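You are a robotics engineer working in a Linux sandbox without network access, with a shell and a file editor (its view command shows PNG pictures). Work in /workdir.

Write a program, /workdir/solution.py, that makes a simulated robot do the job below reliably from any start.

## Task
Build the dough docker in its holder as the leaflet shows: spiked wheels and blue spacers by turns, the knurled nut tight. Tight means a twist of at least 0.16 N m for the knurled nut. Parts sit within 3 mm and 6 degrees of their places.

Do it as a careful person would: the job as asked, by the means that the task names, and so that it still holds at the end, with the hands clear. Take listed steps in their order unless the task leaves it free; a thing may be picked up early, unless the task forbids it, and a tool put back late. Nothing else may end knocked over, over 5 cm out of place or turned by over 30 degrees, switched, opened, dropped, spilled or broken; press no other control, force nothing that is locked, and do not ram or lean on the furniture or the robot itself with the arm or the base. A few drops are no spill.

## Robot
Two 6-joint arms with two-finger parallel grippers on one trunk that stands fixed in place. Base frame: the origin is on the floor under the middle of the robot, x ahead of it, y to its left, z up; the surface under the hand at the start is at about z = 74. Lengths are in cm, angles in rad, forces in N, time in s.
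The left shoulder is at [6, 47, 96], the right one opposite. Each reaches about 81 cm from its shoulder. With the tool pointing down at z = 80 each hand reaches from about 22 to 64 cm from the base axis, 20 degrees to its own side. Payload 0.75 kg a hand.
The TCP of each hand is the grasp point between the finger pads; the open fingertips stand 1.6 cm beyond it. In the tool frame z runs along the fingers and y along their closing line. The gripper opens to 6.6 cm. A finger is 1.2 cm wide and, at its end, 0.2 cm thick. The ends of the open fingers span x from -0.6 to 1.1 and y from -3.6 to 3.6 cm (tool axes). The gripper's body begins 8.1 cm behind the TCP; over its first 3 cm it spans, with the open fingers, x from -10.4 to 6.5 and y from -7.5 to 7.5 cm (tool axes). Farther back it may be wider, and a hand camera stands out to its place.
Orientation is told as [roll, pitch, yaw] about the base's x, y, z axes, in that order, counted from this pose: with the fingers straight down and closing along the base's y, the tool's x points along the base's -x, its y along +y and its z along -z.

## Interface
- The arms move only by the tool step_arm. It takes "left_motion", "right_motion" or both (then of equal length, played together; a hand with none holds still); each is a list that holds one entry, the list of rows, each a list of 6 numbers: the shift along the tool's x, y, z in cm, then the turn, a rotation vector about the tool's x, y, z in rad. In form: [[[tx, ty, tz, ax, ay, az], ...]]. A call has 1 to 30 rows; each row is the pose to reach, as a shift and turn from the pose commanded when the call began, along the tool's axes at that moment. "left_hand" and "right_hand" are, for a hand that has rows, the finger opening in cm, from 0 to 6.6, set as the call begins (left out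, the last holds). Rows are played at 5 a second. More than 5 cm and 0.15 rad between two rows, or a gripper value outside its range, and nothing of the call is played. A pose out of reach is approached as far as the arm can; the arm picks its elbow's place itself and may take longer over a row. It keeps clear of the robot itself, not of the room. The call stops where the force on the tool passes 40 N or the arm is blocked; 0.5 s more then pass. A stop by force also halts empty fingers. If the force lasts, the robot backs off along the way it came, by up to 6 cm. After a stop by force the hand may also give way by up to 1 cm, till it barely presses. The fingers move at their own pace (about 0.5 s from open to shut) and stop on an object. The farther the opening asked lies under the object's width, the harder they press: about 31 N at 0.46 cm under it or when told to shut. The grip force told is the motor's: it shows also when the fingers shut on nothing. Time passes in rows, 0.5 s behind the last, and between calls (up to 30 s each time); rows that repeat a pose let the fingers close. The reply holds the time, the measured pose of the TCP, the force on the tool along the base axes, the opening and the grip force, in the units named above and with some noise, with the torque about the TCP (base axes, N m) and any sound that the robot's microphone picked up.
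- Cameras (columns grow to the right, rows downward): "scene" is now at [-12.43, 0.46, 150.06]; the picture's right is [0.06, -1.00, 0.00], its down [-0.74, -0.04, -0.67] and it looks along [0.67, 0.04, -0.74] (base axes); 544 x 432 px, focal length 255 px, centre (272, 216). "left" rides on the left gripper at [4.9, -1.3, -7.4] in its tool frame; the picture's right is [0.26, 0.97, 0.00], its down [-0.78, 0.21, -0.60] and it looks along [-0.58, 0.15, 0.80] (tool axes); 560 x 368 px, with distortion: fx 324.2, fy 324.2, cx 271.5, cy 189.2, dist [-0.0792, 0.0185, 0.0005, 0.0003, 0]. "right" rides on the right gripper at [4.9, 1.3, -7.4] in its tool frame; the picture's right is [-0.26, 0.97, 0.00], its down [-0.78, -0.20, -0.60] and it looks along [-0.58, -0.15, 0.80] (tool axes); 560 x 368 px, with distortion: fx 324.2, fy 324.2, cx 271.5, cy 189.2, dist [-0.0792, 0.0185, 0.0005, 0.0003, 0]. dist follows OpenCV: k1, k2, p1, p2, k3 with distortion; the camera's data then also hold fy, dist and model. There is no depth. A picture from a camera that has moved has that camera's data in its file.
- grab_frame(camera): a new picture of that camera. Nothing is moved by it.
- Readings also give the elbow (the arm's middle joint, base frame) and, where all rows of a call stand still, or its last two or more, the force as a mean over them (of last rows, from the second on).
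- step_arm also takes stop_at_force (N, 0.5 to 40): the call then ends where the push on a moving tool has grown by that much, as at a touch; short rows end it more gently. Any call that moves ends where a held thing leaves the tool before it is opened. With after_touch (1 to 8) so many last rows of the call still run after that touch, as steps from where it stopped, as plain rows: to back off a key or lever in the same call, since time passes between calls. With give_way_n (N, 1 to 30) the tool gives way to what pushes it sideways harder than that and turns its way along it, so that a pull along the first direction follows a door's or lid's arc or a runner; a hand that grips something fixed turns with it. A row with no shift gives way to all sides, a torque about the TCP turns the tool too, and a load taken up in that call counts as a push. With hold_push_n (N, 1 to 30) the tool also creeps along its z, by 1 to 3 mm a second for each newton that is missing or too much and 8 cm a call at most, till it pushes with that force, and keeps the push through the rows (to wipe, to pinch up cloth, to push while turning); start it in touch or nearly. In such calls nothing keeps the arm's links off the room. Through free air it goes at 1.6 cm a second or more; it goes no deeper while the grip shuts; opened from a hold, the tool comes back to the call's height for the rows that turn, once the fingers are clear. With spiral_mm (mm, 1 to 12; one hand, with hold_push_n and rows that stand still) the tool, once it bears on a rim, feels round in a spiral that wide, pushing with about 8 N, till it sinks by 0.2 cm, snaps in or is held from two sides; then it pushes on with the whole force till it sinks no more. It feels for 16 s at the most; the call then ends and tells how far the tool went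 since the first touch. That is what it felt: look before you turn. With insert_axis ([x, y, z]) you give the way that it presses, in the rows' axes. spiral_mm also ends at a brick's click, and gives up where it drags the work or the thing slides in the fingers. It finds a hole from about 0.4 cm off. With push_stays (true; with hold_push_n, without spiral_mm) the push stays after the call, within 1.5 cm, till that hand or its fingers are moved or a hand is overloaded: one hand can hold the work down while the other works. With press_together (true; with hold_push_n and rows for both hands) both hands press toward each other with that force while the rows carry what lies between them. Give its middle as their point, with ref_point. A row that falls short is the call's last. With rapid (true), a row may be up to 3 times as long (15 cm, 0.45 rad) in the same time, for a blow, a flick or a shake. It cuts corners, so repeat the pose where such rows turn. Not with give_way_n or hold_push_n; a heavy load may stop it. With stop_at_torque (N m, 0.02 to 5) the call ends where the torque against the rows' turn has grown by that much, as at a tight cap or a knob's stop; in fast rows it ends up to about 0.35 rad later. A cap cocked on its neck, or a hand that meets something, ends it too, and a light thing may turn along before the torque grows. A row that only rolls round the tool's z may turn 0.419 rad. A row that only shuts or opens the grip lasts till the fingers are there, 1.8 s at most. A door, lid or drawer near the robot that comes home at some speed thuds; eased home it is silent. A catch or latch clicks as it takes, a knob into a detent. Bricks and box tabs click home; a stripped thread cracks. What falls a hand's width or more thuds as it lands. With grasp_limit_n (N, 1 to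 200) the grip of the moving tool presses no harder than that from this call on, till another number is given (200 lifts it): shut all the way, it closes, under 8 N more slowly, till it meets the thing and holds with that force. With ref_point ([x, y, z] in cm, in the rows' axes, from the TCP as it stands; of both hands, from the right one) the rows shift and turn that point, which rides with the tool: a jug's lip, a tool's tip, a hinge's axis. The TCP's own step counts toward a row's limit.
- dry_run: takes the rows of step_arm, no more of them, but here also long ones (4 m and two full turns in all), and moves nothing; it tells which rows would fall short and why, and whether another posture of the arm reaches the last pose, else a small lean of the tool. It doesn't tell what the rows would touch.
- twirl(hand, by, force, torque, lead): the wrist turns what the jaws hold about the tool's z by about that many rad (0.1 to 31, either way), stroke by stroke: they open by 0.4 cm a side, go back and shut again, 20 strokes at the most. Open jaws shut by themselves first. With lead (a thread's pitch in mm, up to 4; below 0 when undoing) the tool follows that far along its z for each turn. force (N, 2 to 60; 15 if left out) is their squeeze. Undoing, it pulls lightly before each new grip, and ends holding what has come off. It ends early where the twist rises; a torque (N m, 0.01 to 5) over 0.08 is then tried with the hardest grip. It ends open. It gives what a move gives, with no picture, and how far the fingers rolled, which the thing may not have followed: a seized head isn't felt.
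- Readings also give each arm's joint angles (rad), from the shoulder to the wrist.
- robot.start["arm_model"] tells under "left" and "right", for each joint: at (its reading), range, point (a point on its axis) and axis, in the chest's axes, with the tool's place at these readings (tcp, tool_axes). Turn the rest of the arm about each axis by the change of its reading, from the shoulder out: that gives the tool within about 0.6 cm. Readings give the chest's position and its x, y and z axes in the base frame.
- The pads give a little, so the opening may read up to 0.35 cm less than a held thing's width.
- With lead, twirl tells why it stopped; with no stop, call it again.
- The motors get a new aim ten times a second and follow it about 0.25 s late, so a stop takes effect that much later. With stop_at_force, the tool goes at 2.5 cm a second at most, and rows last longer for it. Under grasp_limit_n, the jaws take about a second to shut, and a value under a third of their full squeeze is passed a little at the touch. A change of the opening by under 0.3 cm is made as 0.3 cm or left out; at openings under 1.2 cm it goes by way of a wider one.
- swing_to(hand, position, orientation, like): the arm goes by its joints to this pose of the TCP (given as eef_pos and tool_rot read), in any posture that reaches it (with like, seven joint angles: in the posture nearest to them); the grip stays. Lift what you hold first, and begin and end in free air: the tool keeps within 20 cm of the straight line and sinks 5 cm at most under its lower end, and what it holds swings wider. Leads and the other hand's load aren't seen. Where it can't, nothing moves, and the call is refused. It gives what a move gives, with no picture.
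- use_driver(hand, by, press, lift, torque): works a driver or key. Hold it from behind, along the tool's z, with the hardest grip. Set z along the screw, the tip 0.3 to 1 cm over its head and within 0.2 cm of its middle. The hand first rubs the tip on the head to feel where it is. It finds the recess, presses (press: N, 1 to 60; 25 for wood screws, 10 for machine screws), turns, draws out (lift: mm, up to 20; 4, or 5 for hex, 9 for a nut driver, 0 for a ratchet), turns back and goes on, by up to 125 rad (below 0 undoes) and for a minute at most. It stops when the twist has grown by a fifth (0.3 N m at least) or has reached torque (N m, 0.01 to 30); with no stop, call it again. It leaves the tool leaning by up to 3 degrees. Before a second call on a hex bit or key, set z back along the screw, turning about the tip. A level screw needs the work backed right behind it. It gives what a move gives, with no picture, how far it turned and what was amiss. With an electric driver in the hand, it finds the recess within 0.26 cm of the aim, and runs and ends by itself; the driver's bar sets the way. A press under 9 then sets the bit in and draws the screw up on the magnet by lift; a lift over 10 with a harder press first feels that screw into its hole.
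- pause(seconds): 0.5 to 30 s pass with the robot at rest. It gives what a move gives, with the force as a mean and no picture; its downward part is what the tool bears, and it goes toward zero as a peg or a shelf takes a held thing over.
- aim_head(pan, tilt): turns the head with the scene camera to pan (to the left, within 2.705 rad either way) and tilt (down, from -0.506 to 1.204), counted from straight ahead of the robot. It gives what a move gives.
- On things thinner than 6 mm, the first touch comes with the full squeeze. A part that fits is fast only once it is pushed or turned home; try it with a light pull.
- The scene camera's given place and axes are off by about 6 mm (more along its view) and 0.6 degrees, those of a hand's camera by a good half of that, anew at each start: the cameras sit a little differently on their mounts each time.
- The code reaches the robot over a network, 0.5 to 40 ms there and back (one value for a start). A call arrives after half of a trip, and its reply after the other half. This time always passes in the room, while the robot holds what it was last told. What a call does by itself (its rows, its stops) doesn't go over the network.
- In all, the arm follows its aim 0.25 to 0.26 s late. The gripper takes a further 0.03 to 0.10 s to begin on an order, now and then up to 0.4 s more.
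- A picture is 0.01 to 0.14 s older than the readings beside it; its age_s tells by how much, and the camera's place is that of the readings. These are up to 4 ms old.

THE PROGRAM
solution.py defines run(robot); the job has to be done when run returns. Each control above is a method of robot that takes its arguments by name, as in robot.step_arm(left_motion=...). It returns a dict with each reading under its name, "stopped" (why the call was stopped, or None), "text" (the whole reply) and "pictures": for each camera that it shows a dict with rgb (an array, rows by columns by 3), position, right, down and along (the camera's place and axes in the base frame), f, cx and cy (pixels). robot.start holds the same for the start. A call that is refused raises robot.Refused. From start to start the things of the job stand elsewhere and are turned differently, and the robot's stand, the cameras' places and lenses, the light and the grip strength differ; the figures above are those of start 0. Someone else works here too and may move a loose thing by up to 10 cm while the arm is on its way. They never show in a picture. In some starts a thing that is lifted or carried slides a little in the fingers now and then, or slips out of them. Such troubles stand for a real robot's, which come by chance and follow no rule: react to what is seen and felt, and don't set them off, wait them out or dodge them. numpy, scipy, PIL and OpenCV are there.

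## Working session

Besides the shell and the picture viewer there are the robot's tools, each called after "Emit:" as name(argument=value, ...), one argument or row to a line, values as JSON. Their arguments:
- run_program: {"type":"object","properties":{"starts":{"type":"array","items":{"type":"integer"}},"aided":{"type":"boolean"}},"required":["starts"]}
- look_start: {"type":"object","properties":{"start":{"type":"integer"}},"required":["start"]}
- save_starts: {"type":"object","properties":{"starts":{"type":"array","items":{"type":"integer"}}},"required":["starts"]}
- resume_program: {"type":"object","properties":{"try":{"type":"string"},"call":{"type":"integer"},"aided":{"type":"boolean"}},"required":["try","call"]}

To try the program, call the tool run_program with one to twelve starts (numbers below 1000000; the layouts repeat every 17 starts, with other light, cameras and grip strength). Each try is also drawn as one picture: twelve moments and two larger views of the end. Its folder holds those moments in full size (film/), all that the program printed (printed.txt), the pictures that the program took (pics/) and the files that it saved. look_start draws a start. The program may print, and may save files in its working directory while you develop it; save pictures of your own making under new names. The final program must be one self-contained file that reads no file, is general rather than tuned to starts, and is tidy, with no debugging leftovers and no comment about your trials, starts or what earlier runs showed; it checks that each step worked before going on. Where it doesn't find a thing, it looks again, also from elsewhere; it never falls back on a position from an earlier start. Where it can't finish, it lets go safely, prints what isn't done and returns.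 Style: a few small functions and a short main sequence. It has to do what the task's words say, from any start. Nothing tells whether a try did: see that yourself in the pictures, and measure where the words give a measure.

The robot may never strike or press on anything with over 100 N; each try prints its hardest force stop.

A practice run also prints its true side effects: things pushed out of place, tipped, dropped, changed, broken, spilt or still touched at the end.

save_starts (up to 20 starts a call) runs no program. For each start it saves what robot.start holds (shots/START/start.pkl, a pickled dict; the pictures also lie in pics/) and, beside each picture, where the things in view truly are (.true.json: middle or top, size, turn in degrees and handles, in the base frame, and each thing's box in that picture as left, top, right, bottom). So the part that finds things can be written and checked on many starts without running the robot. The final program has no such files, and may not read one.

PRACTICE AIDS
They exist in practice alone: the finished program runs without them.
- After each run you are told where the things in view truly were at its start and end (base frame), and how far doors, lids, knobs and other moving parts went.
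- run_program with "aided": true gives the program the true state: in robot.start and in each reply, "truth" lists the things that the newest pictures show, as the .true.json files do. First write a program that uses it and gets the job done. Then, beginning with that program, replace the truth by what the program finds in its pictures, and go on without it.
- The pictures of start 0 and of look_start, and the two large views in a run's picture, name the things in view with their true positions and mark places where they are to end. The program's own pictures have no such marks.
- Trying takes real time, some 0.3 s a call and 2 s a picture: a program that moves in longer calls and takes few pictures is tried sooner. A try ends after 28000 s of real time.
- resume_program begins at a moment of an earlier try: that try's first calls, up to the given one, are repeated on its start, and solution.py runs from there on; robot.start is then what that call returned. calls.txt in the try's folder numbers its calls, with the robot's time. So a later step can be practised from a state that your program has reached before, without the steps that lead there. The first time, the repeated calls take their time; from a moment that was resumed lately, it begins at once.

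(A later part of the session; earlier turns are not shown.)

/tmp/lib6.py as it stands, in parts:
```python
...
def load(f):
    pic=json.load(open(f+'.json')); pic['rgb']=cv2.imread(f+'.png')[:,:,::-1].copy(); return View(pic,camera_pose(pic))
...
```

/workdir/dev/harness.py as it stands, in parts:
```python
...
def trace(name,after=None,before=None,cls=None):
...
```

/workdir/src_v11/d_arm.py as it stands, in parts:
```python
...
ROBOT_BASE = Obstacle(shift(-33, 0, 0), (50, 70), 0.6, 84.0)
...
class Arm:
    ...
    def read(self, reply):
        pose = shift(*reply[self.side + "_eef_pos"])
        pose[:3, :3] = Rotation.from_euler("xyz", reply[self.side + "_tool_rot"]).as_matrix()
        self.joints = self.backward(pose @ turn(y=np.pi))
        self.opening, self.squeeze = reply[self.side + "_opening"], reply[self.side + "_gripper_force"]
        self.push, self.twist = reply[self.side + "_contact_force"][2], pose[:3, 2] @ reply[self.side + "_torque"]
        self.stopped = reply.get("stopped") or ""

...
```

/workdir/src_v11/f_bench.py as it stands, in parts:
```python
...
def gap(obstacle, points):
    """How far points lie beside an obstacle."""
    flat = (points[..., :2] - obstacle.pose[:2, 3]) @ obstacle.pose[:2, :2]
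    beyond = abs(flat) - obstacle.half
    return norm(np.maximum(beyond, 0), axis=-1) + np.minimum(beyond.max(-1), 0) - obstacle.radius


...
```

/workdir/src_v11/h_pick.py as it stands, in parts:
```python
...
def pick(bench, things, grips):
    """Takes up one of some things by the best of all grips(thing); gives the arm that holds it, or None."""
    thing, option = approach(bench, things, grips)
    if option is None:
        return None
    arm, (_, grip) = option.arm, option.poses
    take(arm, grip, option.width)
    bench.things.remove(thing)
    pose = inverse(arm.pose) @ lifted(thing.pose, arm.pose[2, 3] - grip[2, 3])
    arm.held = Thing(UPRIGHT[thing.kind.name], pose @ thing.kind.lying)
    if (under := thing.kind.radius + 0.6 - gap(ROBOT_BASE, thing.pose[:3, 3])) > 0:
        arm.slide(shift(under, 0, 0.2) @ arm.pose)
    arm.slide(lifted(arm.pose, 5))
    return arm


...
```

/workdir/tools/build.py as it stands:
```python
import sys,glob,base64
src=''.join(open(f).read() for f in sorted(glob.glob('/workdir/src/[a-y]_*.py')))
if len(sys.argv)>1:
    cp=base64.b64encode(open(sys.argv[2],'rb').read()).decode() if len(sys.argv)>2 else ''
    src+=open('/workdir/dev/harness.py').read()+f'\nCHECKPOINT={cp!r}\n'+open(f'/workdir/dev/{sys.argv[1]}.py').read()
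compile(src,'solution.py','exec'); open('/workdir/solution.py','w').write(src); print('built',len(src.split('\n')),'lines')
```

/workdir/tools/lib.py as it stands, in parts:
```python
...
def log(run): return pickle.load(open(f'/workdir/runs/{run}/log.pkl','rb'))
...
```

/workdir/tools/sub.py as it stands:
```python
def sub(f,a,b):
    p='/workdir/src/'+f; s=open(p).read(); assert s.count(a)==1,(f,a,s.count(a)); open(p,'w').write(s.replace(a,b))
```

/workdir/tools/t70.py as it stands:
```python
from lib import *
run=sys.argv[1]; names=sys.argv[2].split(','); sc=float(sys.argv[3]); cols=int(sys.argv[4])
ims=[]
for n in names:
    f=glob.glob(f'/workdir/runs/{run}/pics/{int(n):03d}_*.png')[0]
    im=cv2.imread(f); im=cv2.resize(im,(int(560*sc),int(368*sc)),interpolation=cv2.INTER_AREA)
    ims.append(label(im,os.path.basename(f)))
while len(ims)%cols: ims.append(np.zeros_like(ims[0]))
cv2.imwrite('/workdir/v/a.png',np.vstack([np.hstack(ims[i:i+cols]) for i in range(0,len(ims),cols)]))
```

View /workdir/runs/065_start1021/film.png

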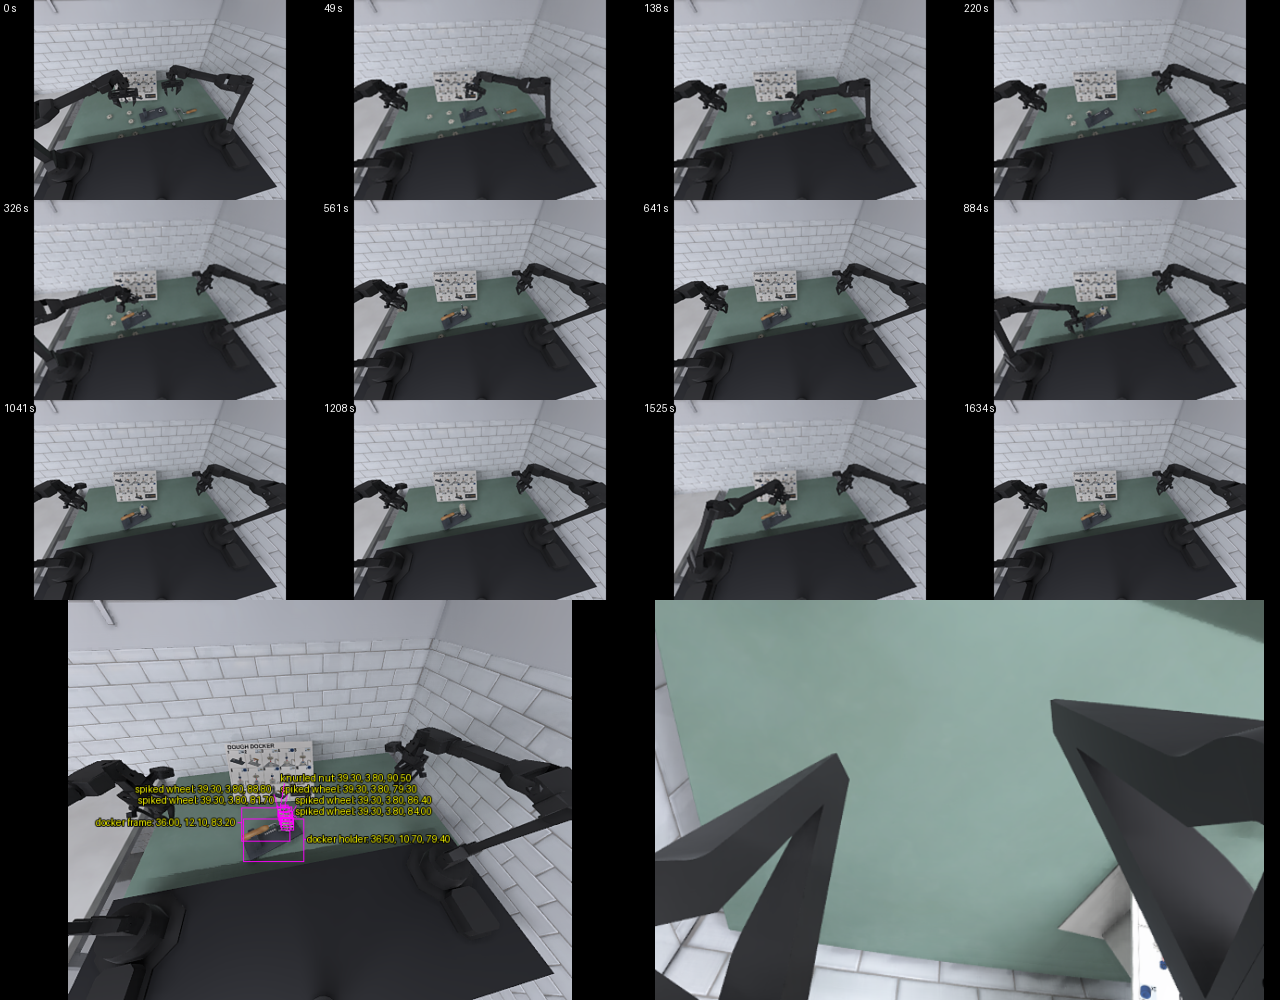

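```bash
cd /workdir; python3 tools/t70.py 065_start1021 197,209,211,218,220,266,281,340,350,352,359,361,375,404,419,422,519,521,523,530 0.7 4
```

```text
(no output)
```

View /workdir/v/a.png

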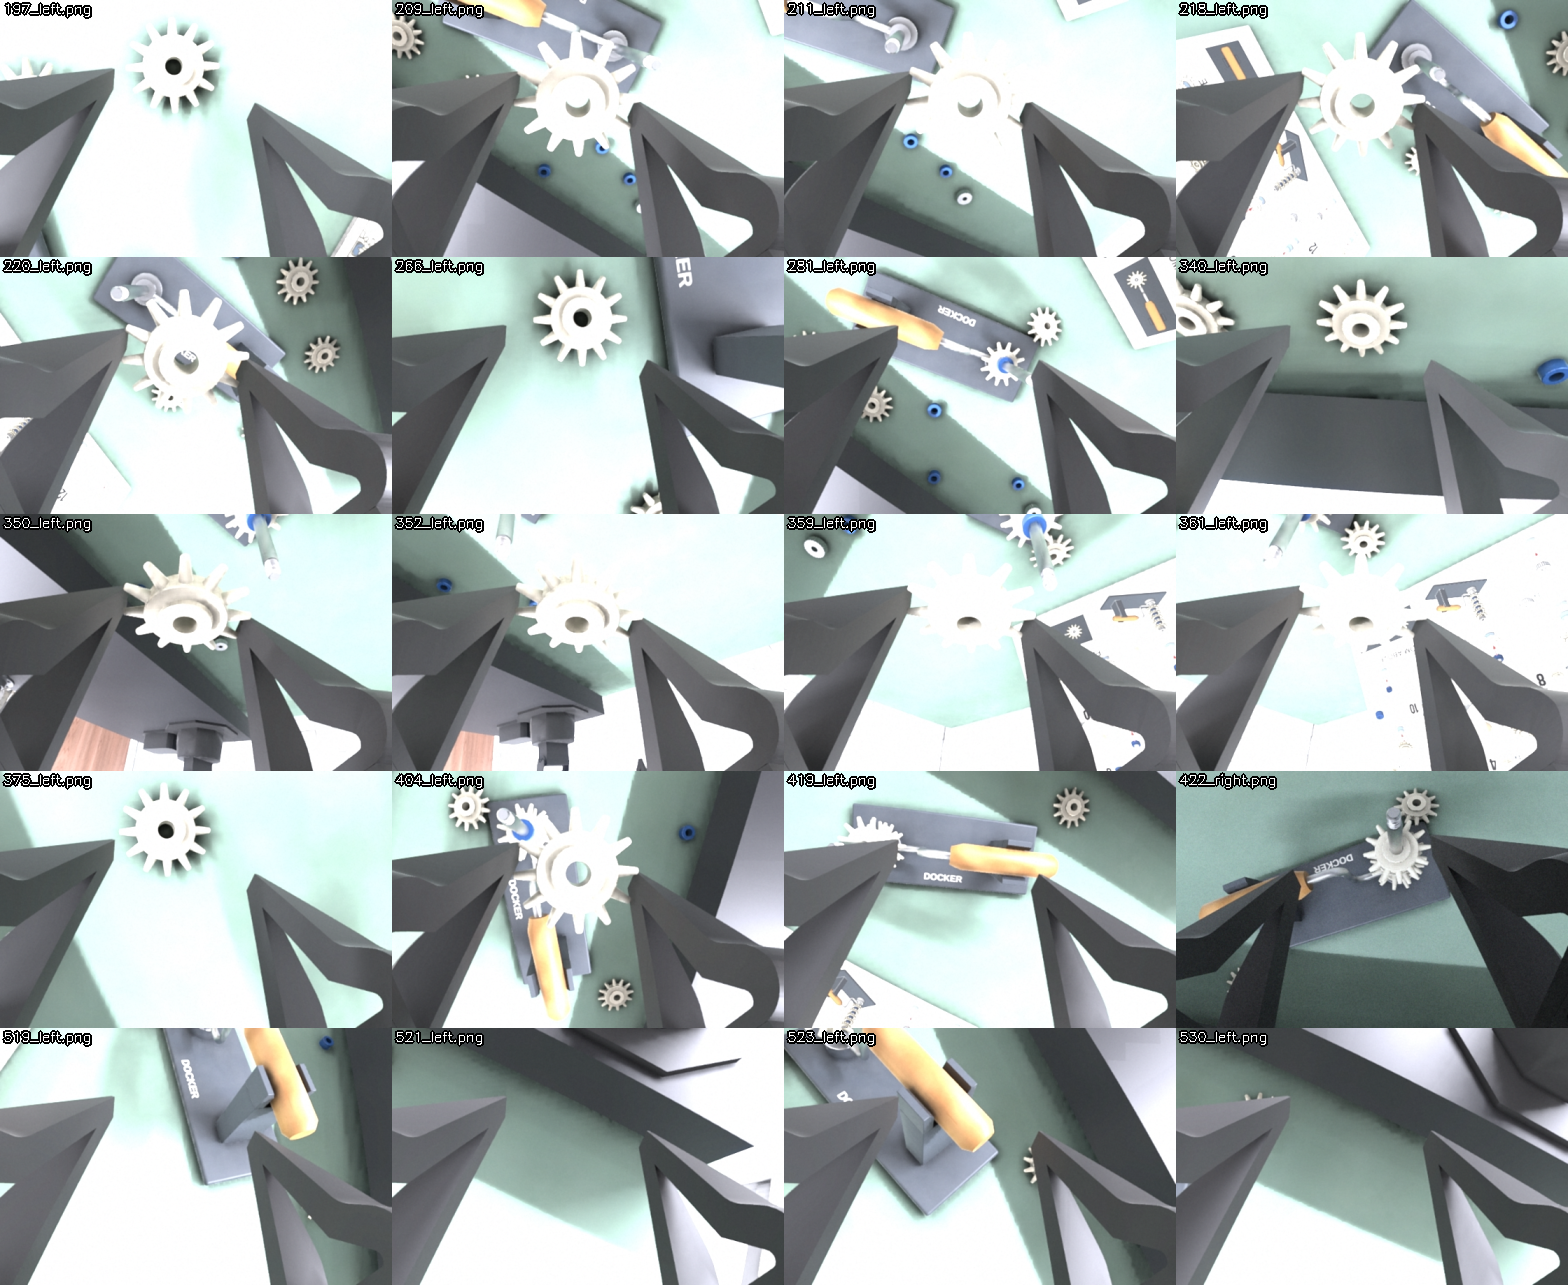

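```bash
cd /workdir; python3 tools/t70.py 065_start1021 769,779,781,788,790,806,810,813,819,825,827,835,837,841,959,963,966,974,1014,1029 0.7 4
```

```text
(no output)
```

View /workdir/v/a.png

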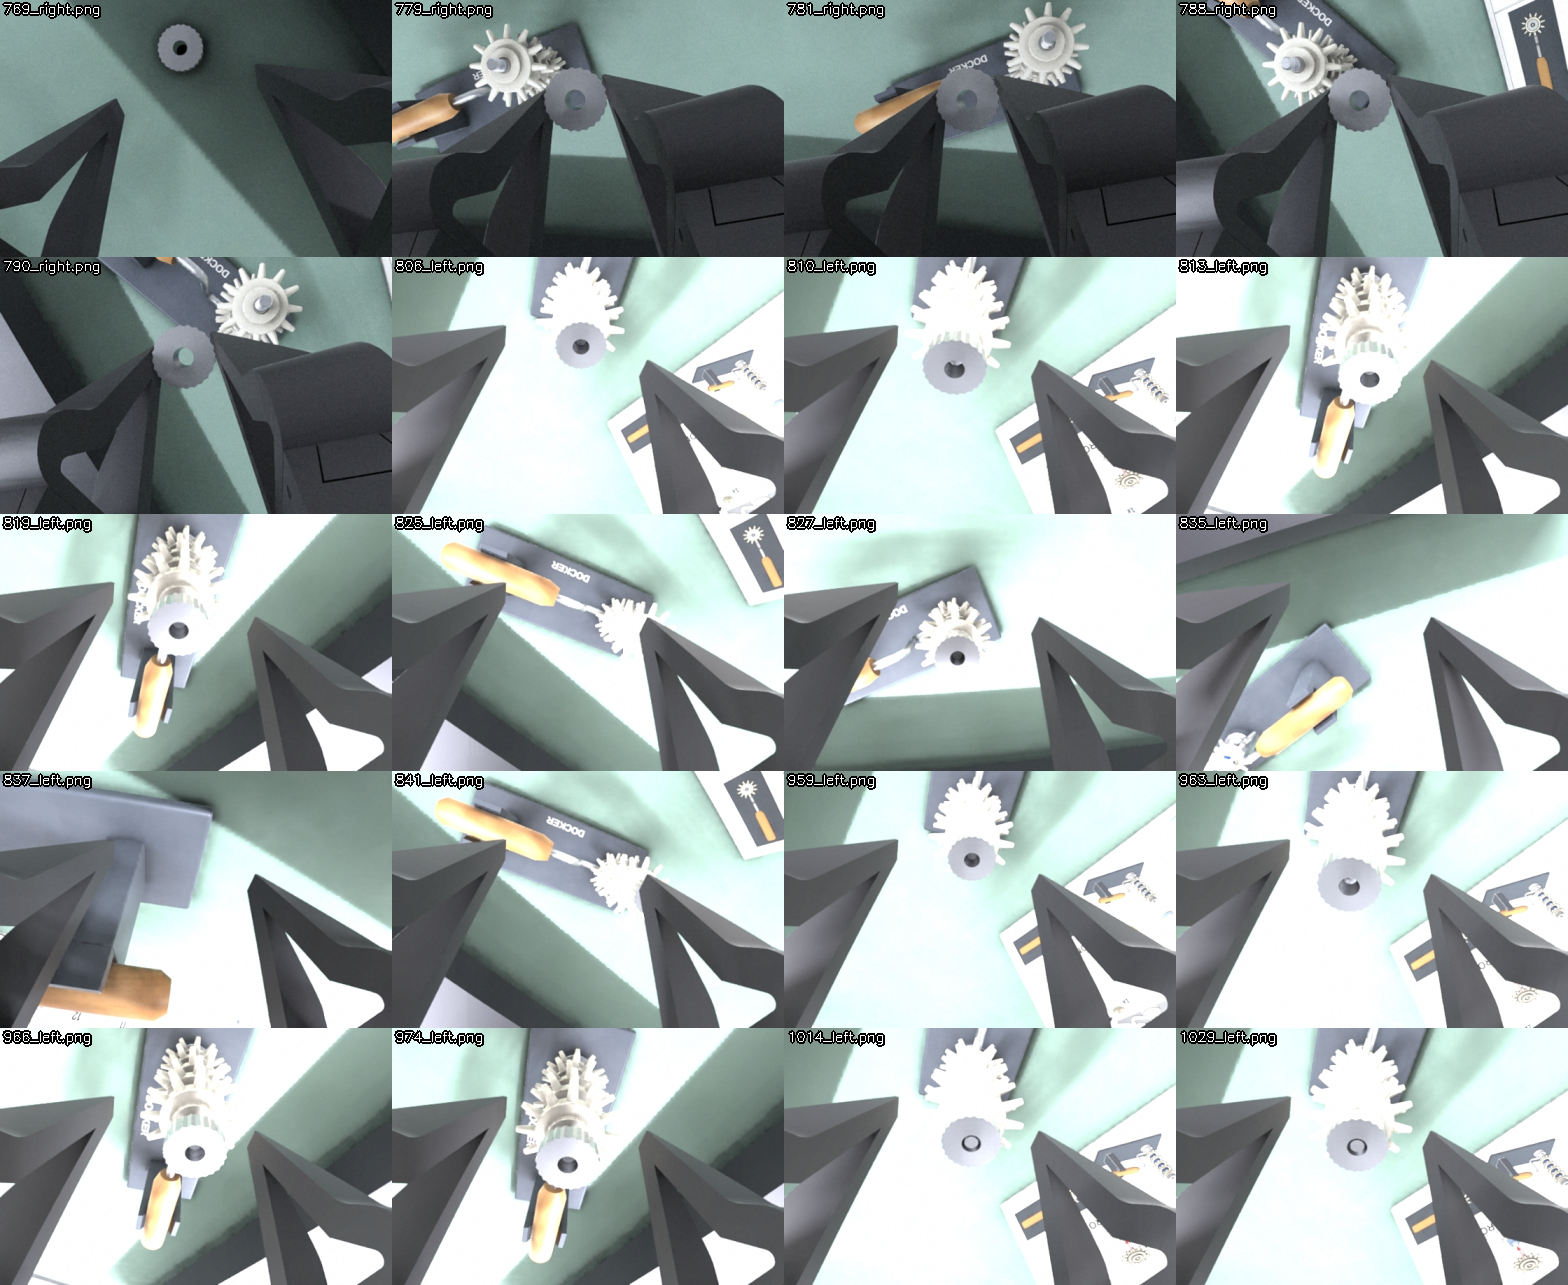

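```bash
cd /workdir; python3 - <<'EOF'
import pickle,numpy as np
for run in ('064_start240','064_start223'):
    L=pickle.load(open(f'/workdir/runs/{run}/log.pkl','rb'))
    import re
    n=[int(re.match(r'\[(\d+)',l).group(1)) for l in open(f'/workdir/runs/{run}/trace.txt') if 'measure' in l and ' nut ' in l][0]
    print(run,[l[:150] for l in open(f'/workdir/runs/{run}/trace.txt') if 'measure' in l and ' nut ' in l][0])
    for e in L:
        if e[0]=='call' and n+4<=e[1]<=n+12:
            r=e[4]; s='left' if 'left_motion' in e[3] or e[3].get('camera')=='left' else 'right'
            t=[(x['centre'],x['tilt']) for x in r.get('truth',[]) if 'nut' in x['name']]
            print(e[1],e[2],len(e[3].get(s+'_motion',[[]])[0]),r[s+'_eef_pos'],r[s+'_contact_force'],r[s+'_opening'],t)
EOF
python3 tools/t70.py 065_start1022 $(ls runs/065_start1022/pics | grep png | sort -n | tail -22 | head -8 | cut -d_ -f1 | tr '\n' ',' | sed 's/,$//') 0.7 4
```

```text
064_start240 [409 519s]   measure left lean -0.3 nut 0 {3: 0.51, 2: 0.89} [19.56 -4.26 73.92] moved 0.0 true ([18.8, -4.6, 74.7], -10.0, 0)

413 step_arm 2 [19.16, -4.03, 76.68] [-0.9, 4.4, 3.1] 4.48 [([18.8, -4.6, 74.7], 0)]
414 step_arm 2 [19.16, -4.04, 76.67] [-0.8, 5.2, 5.9] 4.48 [([18.8, -4.6, 74.7], 0)]
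415 step_arm 2 [19.17, -4.08, 76.67] [-2.3, 9.8, 11.1] 4.4 [([18.8, -4.6, 74.7], 0)]
416 step_arm 2 [19.18, -4.15, 76.69] [1.2, 0.3, -0.4] 4.51 [([18.8, -4.6, 74.7], 0)]
417 step_arm 4 [19.15, -4.1, 76.71] [-2.1, 3.2, 0.2] 2.55 [([18.7, -4.5, 74.8], 0)]
418 step_arm 5 [19.12, -3.89, 81.05] [-0.7, 0.3, -2.0] 2.52 [([18.9, -4.3, 79.0], 48)]
419 step_arm 13 [32.88, 9.03, 98.21] [2.1, -3.3, -0.7] 2.52 [([32.7, 8.5, 96.6], 47)]Traceback (most recent call last):
  File "<stdin>", line 11, in <module>
KeyError: 'left_eef_pos'
```

View /workdir/v/a.png

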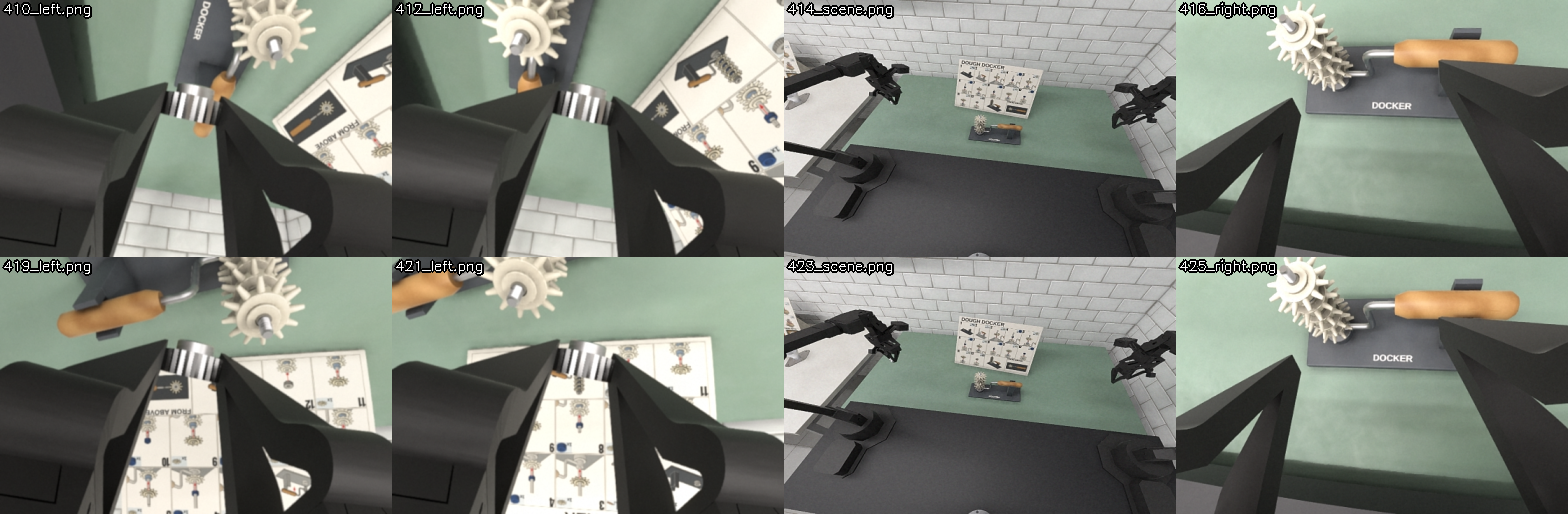

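```bash
cd /workdir; python3 - <<'EOF'
exec(open('/workdir/tools/sub.py').read())
sub('h_pick.py',"thing.kind.radius + 0.6 - gap(ROBOT_BASE","thing.kind.radius + 2 - gap(ROBOT_BASE")
EOF
grep "== mark" runs/064_start240/trace.txt | tail -4; ls runs/064_start240/cp_*; sed -n '/^def pick/,/^def put_down/p' src/h_pick.py
```

```text
[342 440s] == mark put on spacer 4
[406 509s] == mark put on wheel 5
[478 619s] == mark seat_nut
[560 781s] == mark put on the nut and tighten it
runs/064_start240/cp_135.bin
runs/064_start240/cp_164.bin
runs/064_start240/cp_192.bin
runs/064_start240/cp_219.bin
runs/064_start240/cp_246.bin
runs/064_start240/cp_275.bin
runs/064_start240/cp_28.bin
runs/064_start240/cp_315.bin
runs/064_start240/cp_342.bin
runs/064_start240/cp_406.bin
runs/064_start240/cp_478.bin
runs/064_start240/cp_55.bin
runs/064_start240/cp_560.bin
runs/064_start240/cp_73.bin
def pick(bench, things, grips):
    """Takes up one of some things by the best of all grips(thing); gives the arm that holds it, or None."""
    thing, option = approach(bench, things, grips)
    if option is None:
        return None
    arm, (_, grip) = option.arm, option.poses
    take(arm, grip, option.width)
    bench.things.remove(thing)
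    pose = inverse(arm.pose) @ lifted(thing.pose, arm.pose[2, 3] - grip[2, 3])
    arm.held = Thing(UPRIGHT[thing.kind.name], pose @ thing.kind.lying)
    if (under := thing.kind.radius + 2 - gap(ROBOT_BASE, thing.pose[:3, 3])) > 0:
        arm.slide(shift(under, 0, 0.2) @ arm.pose)
    arm.slide(lifted(arm.pose, 5))
    return arm


def put_down(bench, arm, toward, avoid=()):
```

```bash
cd /workdir; python3 tools/build.py all runs/064_start240/cp_406.bin
```

```text
built 1942 lines
```

Emit:
resume_program(
  try="064_start240",
  call=406,
  aided=true,
)

```text
start 240: the program ran to its end; ended at 696 s after 105 calls; force stops 0; side effects: none; picture: runs/066_start240/film.png
truly, at the start (base frame, cm): docker holder middle [38.0, 1.0, 79.4], turned -90.0 degrees; docker frame middle [38.9, -25.8, 75.3], turned -72.0 degrees; spiked wheel middle [22.2, 18.2, 74.7], turned -170.0 degrees; spiked wheel middle [22.9, 39.4, 74.7], turned 151.0 degrees; spiked wheel middle [35.4, 20.7, 74.7], turned 63.0 degrees; spiked wheel middle [53.1, 35.1, 74.7], turned -101.0 degrees; spiked wheel middle [48.3, 15.5, 74.7], turned -60.0 degrees; leaflet middle [66.0, 4.4, 87.3], turned -98.0 degrees
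truly, at the end (base frame, cm): docker holder middle [38.0, 1.0, 79.4], turned -90.0 degrees; docker frame middle [38.0, -0.4, 83.2], turned -90.0 degrees; spiked wheel middle [38.0, 8.5, 86.4], turned -106.0 degrees; spiked wheel middle [38.0, 8.5, 88.8], turned -135.0 degrees; spiked wheel middle [38.0, 8.6, 81.7], turned 75.0 degrees; spiked wheel middle [38.0, 8.5, 84.0], turned -121.0 degrees; spiked wheel middle [38.0, 8.5, 79.3], turned -46.0 degrees; knurled nut middle [38.0, 8.5, 90.5], turned 93.0 degrees
setbacks 0
```

```bash
cd /workdir; cut -c1-200 runs/066_start240/trace.txt | head -24;  python3 - <<'EOF'
import pickle
for e in pickle.load(open('/workdir/runs/066_start240/log.pkl','rb')):
    if e[0]=='call' and e[2]=='step_arm' and 415<=e[1]<=422:
        r=e[4]; print(e[1],r['left_eef_pos'],[(x['centre'],x['tilt']) for x in r.get('truth',[]) if 'nut' in x['name']])
EOF
```

```text
[409 518s]   measure left lean -0.3 nut 0 {3: 0.5, 2: 0.87} [19.58 -4.26 73.9 ] moved 0.0 true ([18.8, -4.6, 74.7], -10.0, 0)
[416 526s]   land [ 0.02 -0.01 -0.12] [2.0, -2.6, 2.8] [(0.38, 1.5), (-0.02, 1.7), (0.01, 5.0), (0.0, 11.7)]
[417 527s]   shut_on 2.7 2.55 32.5
[423 534s]   find_tip [38.81  8.76 90.83] off [ 0.06 -0.02 -0.37] score 0.41
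[423 534s]   aim_at_tip left -0.29 {2: 0.96} [ 0.41 -0.    1.82] ([42.3, 9.6, 96.0], 81.0, 0) ([38.0, -0.5, 83.2], -90.0, 0)
[429 541s]   settle False [-0.07 -0.07 -0.12]
[430 542s]     sink 0.18 [-0.06  0.04  0.18] [0.2, 0.0, 2.3] 
[431 543s]     sink 0.64 [0.12 0.02 0.64] [0.1, 0.8, 7.3] 
[432 544s]     sink 0.0 [-0.    0.01  0.  ] [1.1, -1.1, 1.2] 
[434 546s] == mark seat_nut
[438 550s]   sight_nut {2: 0.78} [38.92  8.81 90.24] ([38.1, 8.5, 91.3], 80.0, 0) ([38.0, -0.5, 83.2], -90.0, 0)
[442 554s]   sight_nut {2: 0.84} [38.92  8.81 90.26] ([38.1, 8.5, 91.3], 80.0, 0) ([38.0, -0.5, 83.2], -90.0, 0)
[442 554s]   way_upright 0.17 0.03
[445 558s]   sight_nut {2: 0.86} [38.87  8.98 90.17] ([38.1, 8.5, 91.3], 80.0, 0) ([38.0, -0.5, 83.2], -90.0, 0)
[445 558s]   way_upright 0.12 0.0
[448 561s]   settle True [ 0.05 -0.07  0.11]
[449 564s]   shut_on 2.7 2.59 22.5
[450 572s]   stroke True 0.05 2.84 [39.45  8.86 91.93] [-0.6, 3.5, 2.7] 2.55
[453 577s]   sight_nut {2: 0.82} [39.47  8.88 90.15] ([38.7, 8.4, 91.2], 103.0, 3) ([38.1, -0.5, 83.2], -91.0, 3)
[453 577s]   way_upright 0.72 0.6
[457 581s]   settle True [0.02 0.04 0.05]
[458 584s]   shut_on 2.7 2.55 22.2
[459 592s]   stroke True 0.05 2.84 [39.29  8.93 92.15] [-0.5, 1.3, -0.3] 2.55
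[462 598s]   sight_nut {2: 0.79} [39.5   8.85 90.07] ([38.6, 8.4, 91.0], 134.0, 2) ([38.1, -0.5, 83.2], -92.0, 2)
415 [19.23, -4.2, 76.66] [([18.8, -4.6, 74.7], 0)]
416 [19.22, -4.18, 76.66] [([18.8, -4.6, 74.7], 0)]
417 [19.24, -4.15, 76.68] [([18.8, -4.6, 74.8], 0)]
418 [20.44, -4.08, 76.65] [([20.0, -4.5, 74.8], 0)]
419 [20.36, -3.8, 81.11] [([20.0, -4.3, 79.2], 1)]
420 [33.07, 8.98, 98.07] [([32.9, 8.3, 96.6], 2)]
422 [42.47, 10.19, 97.48] [([42.3, 9.6, 96.0], 0)]
```

```bash
cd /workdir; awk 'length>122 {print FILENAME": "FNR": "length": "$0}' src/*.py; cat src/c_view.py src/j_tip.py src/k_frame.py
```

```text
src/e_maps.py: 8: 124: ROBOT_STAND = [Solid(block(xs, (y, y + 10), (TABLE + 3, 83.5))) for xs in ((5, 15), (15, 17.5)) for y in range(-70, 70, 10)]
src/f_bench.py: 183: 125:             tried.append((self.clearance(np.vstack([arm.balls(joints) for joints in checked]), obstacles, others), path[1:]))
src/f_bench.py: 233: 128:         if kind.name in ("wheel", "nut") and gap(Obstacle(self.holder.pose @ shift(y=-3.6), (2.5, 0.5), 0.5, TABLE), point) < 0:
src/f_bench.py: 262: 124:                 taken = any(not thing.kind.radius or gap(part, point) < 0.7 for other in found for part in footprint(other))
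src/f_bench.py: 279: 124:         option = self.choose([one for arm in self.free_arms(point) for one in self.viewpoints(arm, point, distance, slant)])
src/f_bench.py: 306: 127:         fits = [view.fit(finger_solids(arm.opening), arm.pose @ shift(*offset), [0.4] * 3 + [0.008] * 3, (24, 16, 10, 6, 3, 2))
src/g_survey.py: 66: 123:     """Looks over the table where it is least seen, then at a slant, till all loose things are known; tells if they are."""
src/h_pick.py: 33: 125:     return [Option(cost + 0.3 * by_edge + 1.5 * short + 20 * righting(kind, inverse(grip) @ thing.pose @ kind.lying)[1], arm,
src/h_pick.py: 134: 126:     costs = 0.3 * np.maximum(norm(spots - toward.shoulder[:2], axis=1) - 52, 0) + 0.05 * norm(spots - arm.pose[:2, 3], axis=1)
src/h_pick.py: 140: 127:     option = bench.choose([Option(cost, arm, [lifted(pose, 5), lifted(pose, 2)]) for cost, pose in poses if pose[2, 2] < -0.6])
src/h_pick.py: 161: 128:         room = np.min([gap(obstacle, track) for obstacle in obstacles] + [bench.room[cell(track)], bench.inside(track)], axis=0)
src/i_holder.py: 48: 124:             margin = min(bench.room[cell(corners)].min(), bench.inside(corners).min(), gap(ROBOT_BASE, corners).min() - 2.4)
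src/i_holder.py: 51: 127:             relays = sum(norm(shoulders - thing.pose[:2, 3], axis=1).min() > 66 for thing in bench.things if thing.kind.radius)
src/i_holder.py: 52: 127:             cost = norm(way) + 5 * relays + sum(6 if thing.kind.radius else 40 for thing in blockers) + 20 * max(0, 2 - margin)
src/l_thread.py: 9: 126:     return bench.choose([Option(0, arm, beside(arm, pose, tip) + [pose, lifted(pose, -5)]) for pose in poses], [bench.holder])
src/m_nut.py: 89: 123:                                   + [straight_down(arm, nut + NUT_GRIP, roll) for roll in np.linspace(-2.5, 2.5, 9)], OPEN)


# ---------------------------------------------------------------- pictures

Fit = namedtuple("Fit", "pose support covariance")


def sample(image, pixels):
    pixels = pixels.astype(np.float32)
    return cv2.remap(image, pixels[..., 0], pixels[..., 1], cv2.INTER_LINEAR)


def best_of(fits):
    return max(fits, key=lambda fit: fit.support, default=Fit(None, 0.0, None))


def camera_pose(picture):
    pose = shift(*picture["position"])
    axes = np.c_[picture["right"], picture["down"], picture["along"]]
    pose[:3, :3] = Rotation.from_matrix(axes).as_matrix()
    return pose


class View:
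    """A picture, its camera's pose, and the pixels that are hidden by known things."""

    def __init__(self, picture, pose):
        self.picture, self.pose = picture, pose
        self.rgb = cv2.GaussianBlur(picture["rgb"].astype(np.float32), (0, 0), 0.7)
        red, green, blue = cv2.split(np.log(cv2.GaussianBlur(self.rgb, (0, 0), 0.7) + 6))
        self.colour = np.dstack([(red + green + blue) / 3, green - (red + blue) / 2, blue - red])
        self.hidden = np.ones(red.shape, np.uint8)
        self.hidden[3:-3, 3:-3] = 0

    def project(self, points):
        local = apply(inverse(self.pose), points)
        flat = np.clip(local[..., :2] / np.maximum(local[..., 2:], 0.5), -2, 2)
        k1, k2 = self.picture.get("dist", (0, 0))[:2]
        square = (flat ** 2).sum(-1, keepdims=True)
        flat = flat * (1 + k1 * square + k2 * square ** 2)
        return flat * self.picture["f"] + (self.picture["cx"], self.picture["cy"])

    def outline(self, corners):
        """Points along the outline of a convex body, their pixels and the outward normals."""
        local = apply(inverse(self.pose), corners)
        flat = local[:, :2] / np.maximum(local[:, 2:], 0.5) * self.picture["f"]
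        hull = cv2.convexHull(flat.astype(np.float32), returnPoints=False)[:, 0]
        hull = np.r_[hull, hull[0]]
        along = np.r_[0, np.cumsum(norm(np.diff(flat[hull], axis=0), axis=1))]
        stops = np.linspace(0, along[-1], int(np.clip(along[-1] / 3, 12, 250)), endpoint=False)
        points, ahead = (np.array([np.interp(stops + extra, along, column)
                                   for column in corners[hull].T]).T for extra in (0.3, 0.4))
        pixels = self.project(points)
        tangents = self.project(ahead) - pixels
        return points, pixels, tangents[:, ::-1] * (1, -1) / (norm(tangents, axis=1)[:, None] + 1e-9)

    def hide(self, solids, pose, margin=4):
        for solid in placed(pose, solids):
            if apply(inverse(self.pose), solid.corners)[:, 2].min() > -1:
                pixels = self.outline(solid.corners)[1].astype(np.int32)
                cv2.fillPoly(self.hidden, [pixels], 1)
                cv2.polylines(self.hidden, [pixels], True, 1, 2 * margin + 1)

    def edges(self, solids, pose, span):
        """Seeks each solid's outline within span pixels of where the pose puts it.

        Gives the points sought, the pixels found, the normals, and which were found.
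        """
        outlines = [self.outline(apply(pose, solid.corners)) for solid in solids]
        labels = np.zeros_like(self.hidden)
        for number, (_, pixels, _) in enumerate(outlines, 1):
            cv2.fillPoly(labels, [np.round(pixels).astype(np.int32)], number)
        labels[self.hidden > 0] = 255
        offsets = np.arange(-span - 2, span + 2.1, 0.5)
        results = []
        for number, (solid, (points, pixels, normals)) in enumerate(zip(solids, outlines), 1):
            outside, inside = (labels[tuple(np.clip(np.round(pixels + side * normals).astype(int)[:, ::-1],
                                                    0, np.array(labels.shape) - 1).T)] for side in (2.5, -2))
            keep = np.isin(outside, solid.against) & (inside <= number)
            if solid.edge is None or not keep.any():
                continue
            probes = pixels[keep, None] + offsets[:, None] * normals[keep, None]
            rgb, colour = sample(self.rgb, probes), sample(self.colour, probes)
            slope = norm(rgb[:, 6:-2] - rgb[:, 2:-6], axis=2)
            change = (colour[:, 8:] - colour[:, :-8]) @ np.transpose(solid.edge)
            to_glare = (rgb[:, 8:].min(2) > 230) & (rgb[:, 8:].min(2) > rgb[:, :-8].min(2) + 15)
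            match = np.clip(change.max(2), to_glare, 1) * (sample(self.hidden, probes)[:, 4:-4] == 0)
            peak = (slope[:, 1:-1] >= slope[:, :-2]) & (slope[:, 1:-1] > slope[:, 2:])
            score = peak * (match * np.sqrt(slope) * np.exp(-(offsets[4:-4] / span) ** 2))[:, 1:-1]
            rows, best = np.arange(len(score)), score.argmax(1) + 1
            before, at, after = (slope[rows, best + k] for k in (-1, 0, 1))
            found = offsets[best + 4] + np.clip((after - before) / (8 * at - 4 * before - 4 * after + 1e-6), -0.5, 0.5)
            results.append((points[keep], pixels[keep] + found[:, None] * normals[keep], normals[keep],
                            (match[rows, best] > 0.5) & (score.max(1) > 0)))
        return [np.concatenate(part) for part in zip(*results)]

    def fit(self, solids, guess, spread, spans=(8, 5, 3, 2)):
        """Moves the guessed pose, within about spread, till the solids' outlines lie on edges.

        The support is the share of the visible outline that then has an edge within a pixel.
        A seventh unknown takes up the blur, which puts all edges a little out or in.
        """
        state, stiffness = np.zeros(7), np.diag(1 / np.r_[spread, 0.4] ** 2)
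        for span in spans:
            pose = guess @ moved(state)
            found = self.edges(solids, pose, span)
            if not found or found[3].sum() < 10:
                return Fit(guess, 0.0, None)
            points, pixels, normals, good = found
            points = apply(inverse(pose), points)

            def misses(state):
                projected = self.project(apply(guess @ moved(state), points))
                return ((projected - pixels) * normals).sum(1) + state[6]

            for scale in (span / 2, span / 3, span / 4):
                miss = misses(state)
                slopes = np.array([misses(state + 1e-5 * unit) - miss for unit in np.eye(7)]) / 1e-5
                weighted = slopes * good / (1 + (miss / scale) ** 2) ** 2
                covariance = inverse(weighted @ slopes.T + stiffness)
                state = state - covariance @ (weighted @ miss + stiffness @ state)
        return Fit(guess @ moved(state), np.mean(good & (abs(misses(state)) < 1)), covariance[:6, :6])

    def seek(self, solids, guess, spread, reach, spans=(12, 8, 5, 3, 2)):
        """As fit, but unless that is plainly right, also from starts up to reach across the picture."""
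        fits, steps = [self.fit(solids, guess, spread, spans)], np.linspace(-reach, reach, 5)
        if fits[0].support < 0.8:
            starts = block(steps, steps, [0]) @ self.pose[:3, :3].T
            fits += [self.fit(solids, shift(*start) @ guess, spread, spans) for start in starts]
        return best_of(fits)


# ---------------------------------------------------------------- finding the axle's tip

def beside(arm, pose, tip):
    """Two poses, turned as a given one, in which the camera sees the tip on either side of the fingers."""
    seen = apply(inverse(pose), tip)
    return [arm.eased(pose @ shift(*seen - (x, y * arm.sign, 5.6)), tip) for x, y in ((1.5, 4.7), (0.5, -4.6))]


def tip_rays(view, guess, reach):
    """Where a view shows an even grey disc with edges along the thread's outline: (score, way from the camera)."""
    colour = view.colour * np.float32((1, 4, 1))
    slope = (cv2.Sobel(colour, -1, 1, 0) + 1j * cv2.Sobel(colour, -1, 0, 1)) / 8
    power = (abs(slope) ** 2).sum(2)
    grain = (slope ** 2).sum(2) / (power + 0.012 ** 2)
    layers = np.float32(np.dstack([grain.real, grain.imag, power / (power + 0.012 ** 2), view.colour[..., 2]]))
    steps = np.linspace(-reach, reach, 171)
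    points = guess + block(steps, steps, [0])
    pixels = view.project(points)

    def around(pattern):
        return sample(layers, pixels[:, None] + view.project(pattern) - view.project(guess))

    face = around(guess + np.r_[ring(0.17, 0, 12), ring(0.08, 0, 6)]).mean(1)
    score = -0.45 * face[:, 2] - np.maximum(abs(face[:, 3]) - 0.2, 0)
    for corners in (lathed((0.39, -1.3), (0.39, -0.1), (0.29, 0)), ring(0.29, 0)):
        outline, _, normals = view.outline(guess + corners)
        upper = outline[:, 2] > guess[2] - 1.29
        found = around(outline[upper])
        score += ((found[..., 0] - 1j * found[..., 1]) * (normals[upper] @ (1, 1j)) ** 2).real.mean(1) / 2
    score = np.float32(score * (sample(view.hidden, pixels[None])[0] == 0)).reshape(171, 171)
    peaks = np.flatnonzero((score > 0.15) & (score == cv2.dilate(score, np.ones((15, 15)))))
    return [(score.flat[peak], points[peak] - view.pose[:3, 3]) for peak in peaks]


def find_tip(views, guess, reach):
    """The point near a guess where the rays of two views best meet on the axle's end, and their score."""
    cameras, best = np.array([view.pose[:3, 3] for view in views]), (guess, 0.0)
    for pair in product(*[tip_rays(view, guess, reach) for view in views]):
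        scores, rays = map(np.array, zip(*pair))
        lengths = np.linalg.lstsq(rays.T * (1, -1), cameras[1] - cameras[0], rcond=None)[0]
        ends = cameras + lengths[:, None] * rays
        score = scores.mean() - 0.4 * norm(ends[0] - ends[1]) ** 2 - 0.5 * ((ends[:, 2].mean() - guess[2]) / reach) ** 2
        if score > best[1]:
            best = ends.mean(0), score
    return best


def sight_tip(bench, arm, poses, guess, reach=2.0):
    """Looks at the tip from two poses beside it; gives its place and the last view."""
    bench.travel(arm, poses[0])
    views = [bench.look(arm)]
    arm.slide(poses[1], pitch=3)
    views.append(bench.look(arm))
    tip, score = find_tip(views, guess, reach)
    if score < 0.25:
        raise Unfinished("the axle's tip is not where it should be")
    return tip, views[1]


# ---------------------------------------------------------------- the frame

HANDLE_WIDTH, AXLE_WIDTH = 2.6, 1.0
TILTS = np.linspace(-0.24, 0.24, 7)  # by which the frame may have turned about its handle


def handle_grips(thing, arm):
    """Ways to take the lying frame by the near end of its handle."""
    frame = thing.pose @ thing.kind.lying
    point = np.r_[apply(frame, (9.9, 0, HANDLE_Z))[:2], thing.pose[2, 3]]
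    grips = [(abs(lean) + flip, table_grip(point, heading(frame) + flip * np.pi, lean))
             for lean in (-0.7, -0.5, -0.25, 0, 0.25, 0.5) for flip in (0, 1)]
    return [Option(cost, arm, [grip @ shift(z=-9), grip], HANDLE_WIDTH) for cost, grip in grips]


def hold_out(bench, giver, grips):
    """Turns the frame upright where the other hand can take it by one of the grips."""
    taker, options = bench.other(giver), []
    for point in block((34, 41), (-9, 0, 9), (TABLE + 24, TABLE + 29)):
        for yaw in YAWS:
            for tilt in (0, -0.3, 0.3):
                frame = upright(point, yaw) @ turn(x=tilt)
                pose = frame @ inverse(giver.held.pose)
                if giver.reaches(pose) and any(
                        all(taker.reaches(stop, 1.5) for stop in [frame @ grip] + beside(taker, frame @ grip, point))
                        for grip in grips):
                    options.append(Option(10 * abs(tilt), giver, [pose, pose @ HOVER @ HOVER]))
    option = bench.choose(options)
    if option is None:
        raise Unfinished("no place to hand the frame over")
    bench.travel(giver, option.poses[0])


def hand_over(bench, giver):
    """Passes the frame from the hand that has its handle to the other, which takes the top of its axle."""
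    taker = bench.other(giver)
    grips = top_grips(bench, taker, bench.seat)
    hold_out(bench, giver, grips)
    frame = giver.pose @ giver.held.pose
    option = bench.choose([Option(0, taker, beside(taker, frame @ grip, frame[:3, 3]) + [frame @ grip], AXLE_WIDTH)
                           for grip in grips], [giver.held])
    if option is None:
        raise Unfinished("no way to take the frame by its axle")
    grip = inverse(frame) @ option.poses[2]
    frame[:3, 3], view = sight_tip(bench, taker, option.poses, frame[:3, 3], 3.5)
    fit = best_of(view.fit(placed(PINCH, FRAME_FROM_ABOVE), frame @ turn(x=tilt), [0.1, 0.1, 0.15, 0.06, 0.025, 0.025],
                           (12, 8, 5, 3, 2)) for tilt in TILTS)
    if fit.support > 0.55:
        frame[:3, :3] = fit.pose[:3, :3]
    taker.slide(frame @ grip @ HOVER)
    take(taker, frame @ grip, AXLE_WIDTH, 0)
    taker.held = Thing(FRAME, inverse(taker.pose) @ frame)
    withdraw(giver, OPEN)
    giver.slide(giver.pose @ HOVER)


def sight_frame(bench, arm):
    """The poses of the frame in the hand and of its seat, from one picture by that hand."""
    view, pinch = arm.look(), arm.pose @ arm.held.pose @ PINCH
    frame = best_of(view.fit(FRAME_FROM_ABOVE, pinch @ turn(x=tilt) @ turn(z=yaw) @ shift(z=drop),
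                             [0.08, 0.25, 0.3, 0.05, 0.012, 0.1], (12, 8, 5, 3, 2))
                    for tilt, yaw, drop in block(TILTS, np.linspace(-0.3, 0.3, 5), (0, -0.7)))
    view.hide(FRAME.solids, frame.pose @ inverse(PINCH), 2)
    view.hide(finger_solids(arm.opening), arm.pose)
    holder = view.seek(HOLDER.solids, bench.holder.pose, [0.5, 0.5, 0.15, 0.01, 0.01, 0.02], 0.8)
    if frame.support < 0.42 or holder.support < 0.6:
        raise Unfinished("the frame is not to be seen over the holder")
    holder = view.fit([Solid(PLATE)] + HOLDER.solids[1:3], holder.pose, [0.3, 0.3, 0.02] + [1e-4] * 3, (5, 3, 2))
    socket = apply(holder.pose @ SOCKET, (0, 0, RING_TOP))
    return (inverse(arm.pose) @ frame.pose @ inverse(PINCH),
            upright(socket, heading(holder.pose)) @ shift(z=-RING_TOP) @ inverse(SOCKET) @ SEAT)


def is_seated(bench, arm):
    """Whether the frame in a hand is seen to be upright, with its foot down in the socket."""
    with suppress(Unfinished):
        held, seat = sight_frame(bench, arm)
        off = step_between(seat @ shift(z=FOOT), arm.pose @ held @ shift(z=FOOT))
        return norm(off[:2]) < 1.2 and off[2] < 0.75 and norm(off[3:5]) < 0.11
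    return False


def insert(bench, arm):
    """Sets the frame's foot on the socket's rim at a slant, and sweeps it across till it drops in."""
    def at(along, high, slant=0.0, aside=0.0):
        side = np.sign(apply(inverse(seat), arm.shoulder)[0])
        return seat @ shift(side * along, aside, FOOT + high) @ turn(y=side * slant) @ shift(z=-FOOT) @ inverse(held)

    held, seat = arm.held.pose, bench.seat
    nearer = (arm.shoulder - seat[:3, 3]) * (1, 1, 0)
    bench.travel(arm, shift(*5 * nearer / norm(nearer)) @ at(0, 10.5))
    for aside in (0, 0, 0.15, -0.15, 0, 0.25, -0.25):
        for _ in range(4):
            held, seat = sight_frame(bench, arm)
            if arm.miss(at(3, 5)) < 0.7:
                break
            arm.slide(at(3, 5))
        for high in (3.6, 2.9, 2.3):
            arm.slide(at(-0.45, high, 0.06, aside))
        for along, high, slant, pitch in ((-0.45, 1, 0.06, 0.7), (0.9, 0.7, 0.06, 0.25), (0, 0.1, 0, 0.25)):
            arm.slide(at(along, high, slant, aside), free=False, pitch=pitch)
        if is_seated(bench, arm):
            return
        arm.slide(at(0, 4), free=False)
        arm.slide(at(3, 5))
    raise Unfinished("the frame's foot did not go into the socket")


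def set_frame(bench):
    """Takes the frame up by its handle, hands it over, sets it in the holder and sees that it stands there."""
    if bench.frame_is_out():
        holding = next((arm for arm in bench.arms if arm.held), None)
        if holding and holding.held.kind is not FRAME:
            put_down(bench, holding, holding)
            holding = None
        if holding:
            giver = holding if holding.opening > 1.5 * AXLE_WIDTH else bench.other(holding)
        else:
            giver = bench.free_arms(bench.lying(FRAME)[0].pose[:3, 3])[0]
        taker = bench.other(giver)
        bring_holder(bench, taker)
        if not (holding or pick(bench, bench.lying(FRAME), lambda thing: handle_grips(thing, giver))):
            raise Unfinished("no way to grip the frame")
        if giver.held:
            hand_over(bench, giver)
        insert(bench, taker)
        withdraw(taker, AXLE_WIDTH)
    tip = bench.seat[:3, 3]
    option = bench.choose([Option(0, arm, beside(arm, tool(tip, yaw, 0.4), tip))
                           for arm in bench.arms for yaw in YAWS])
    if option is None:
        raise Unfinished("no arm reaches the axle")
    sight_tip(bench, option.arm, option.poses, tip)
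    bench.built.append(FRAME)
```

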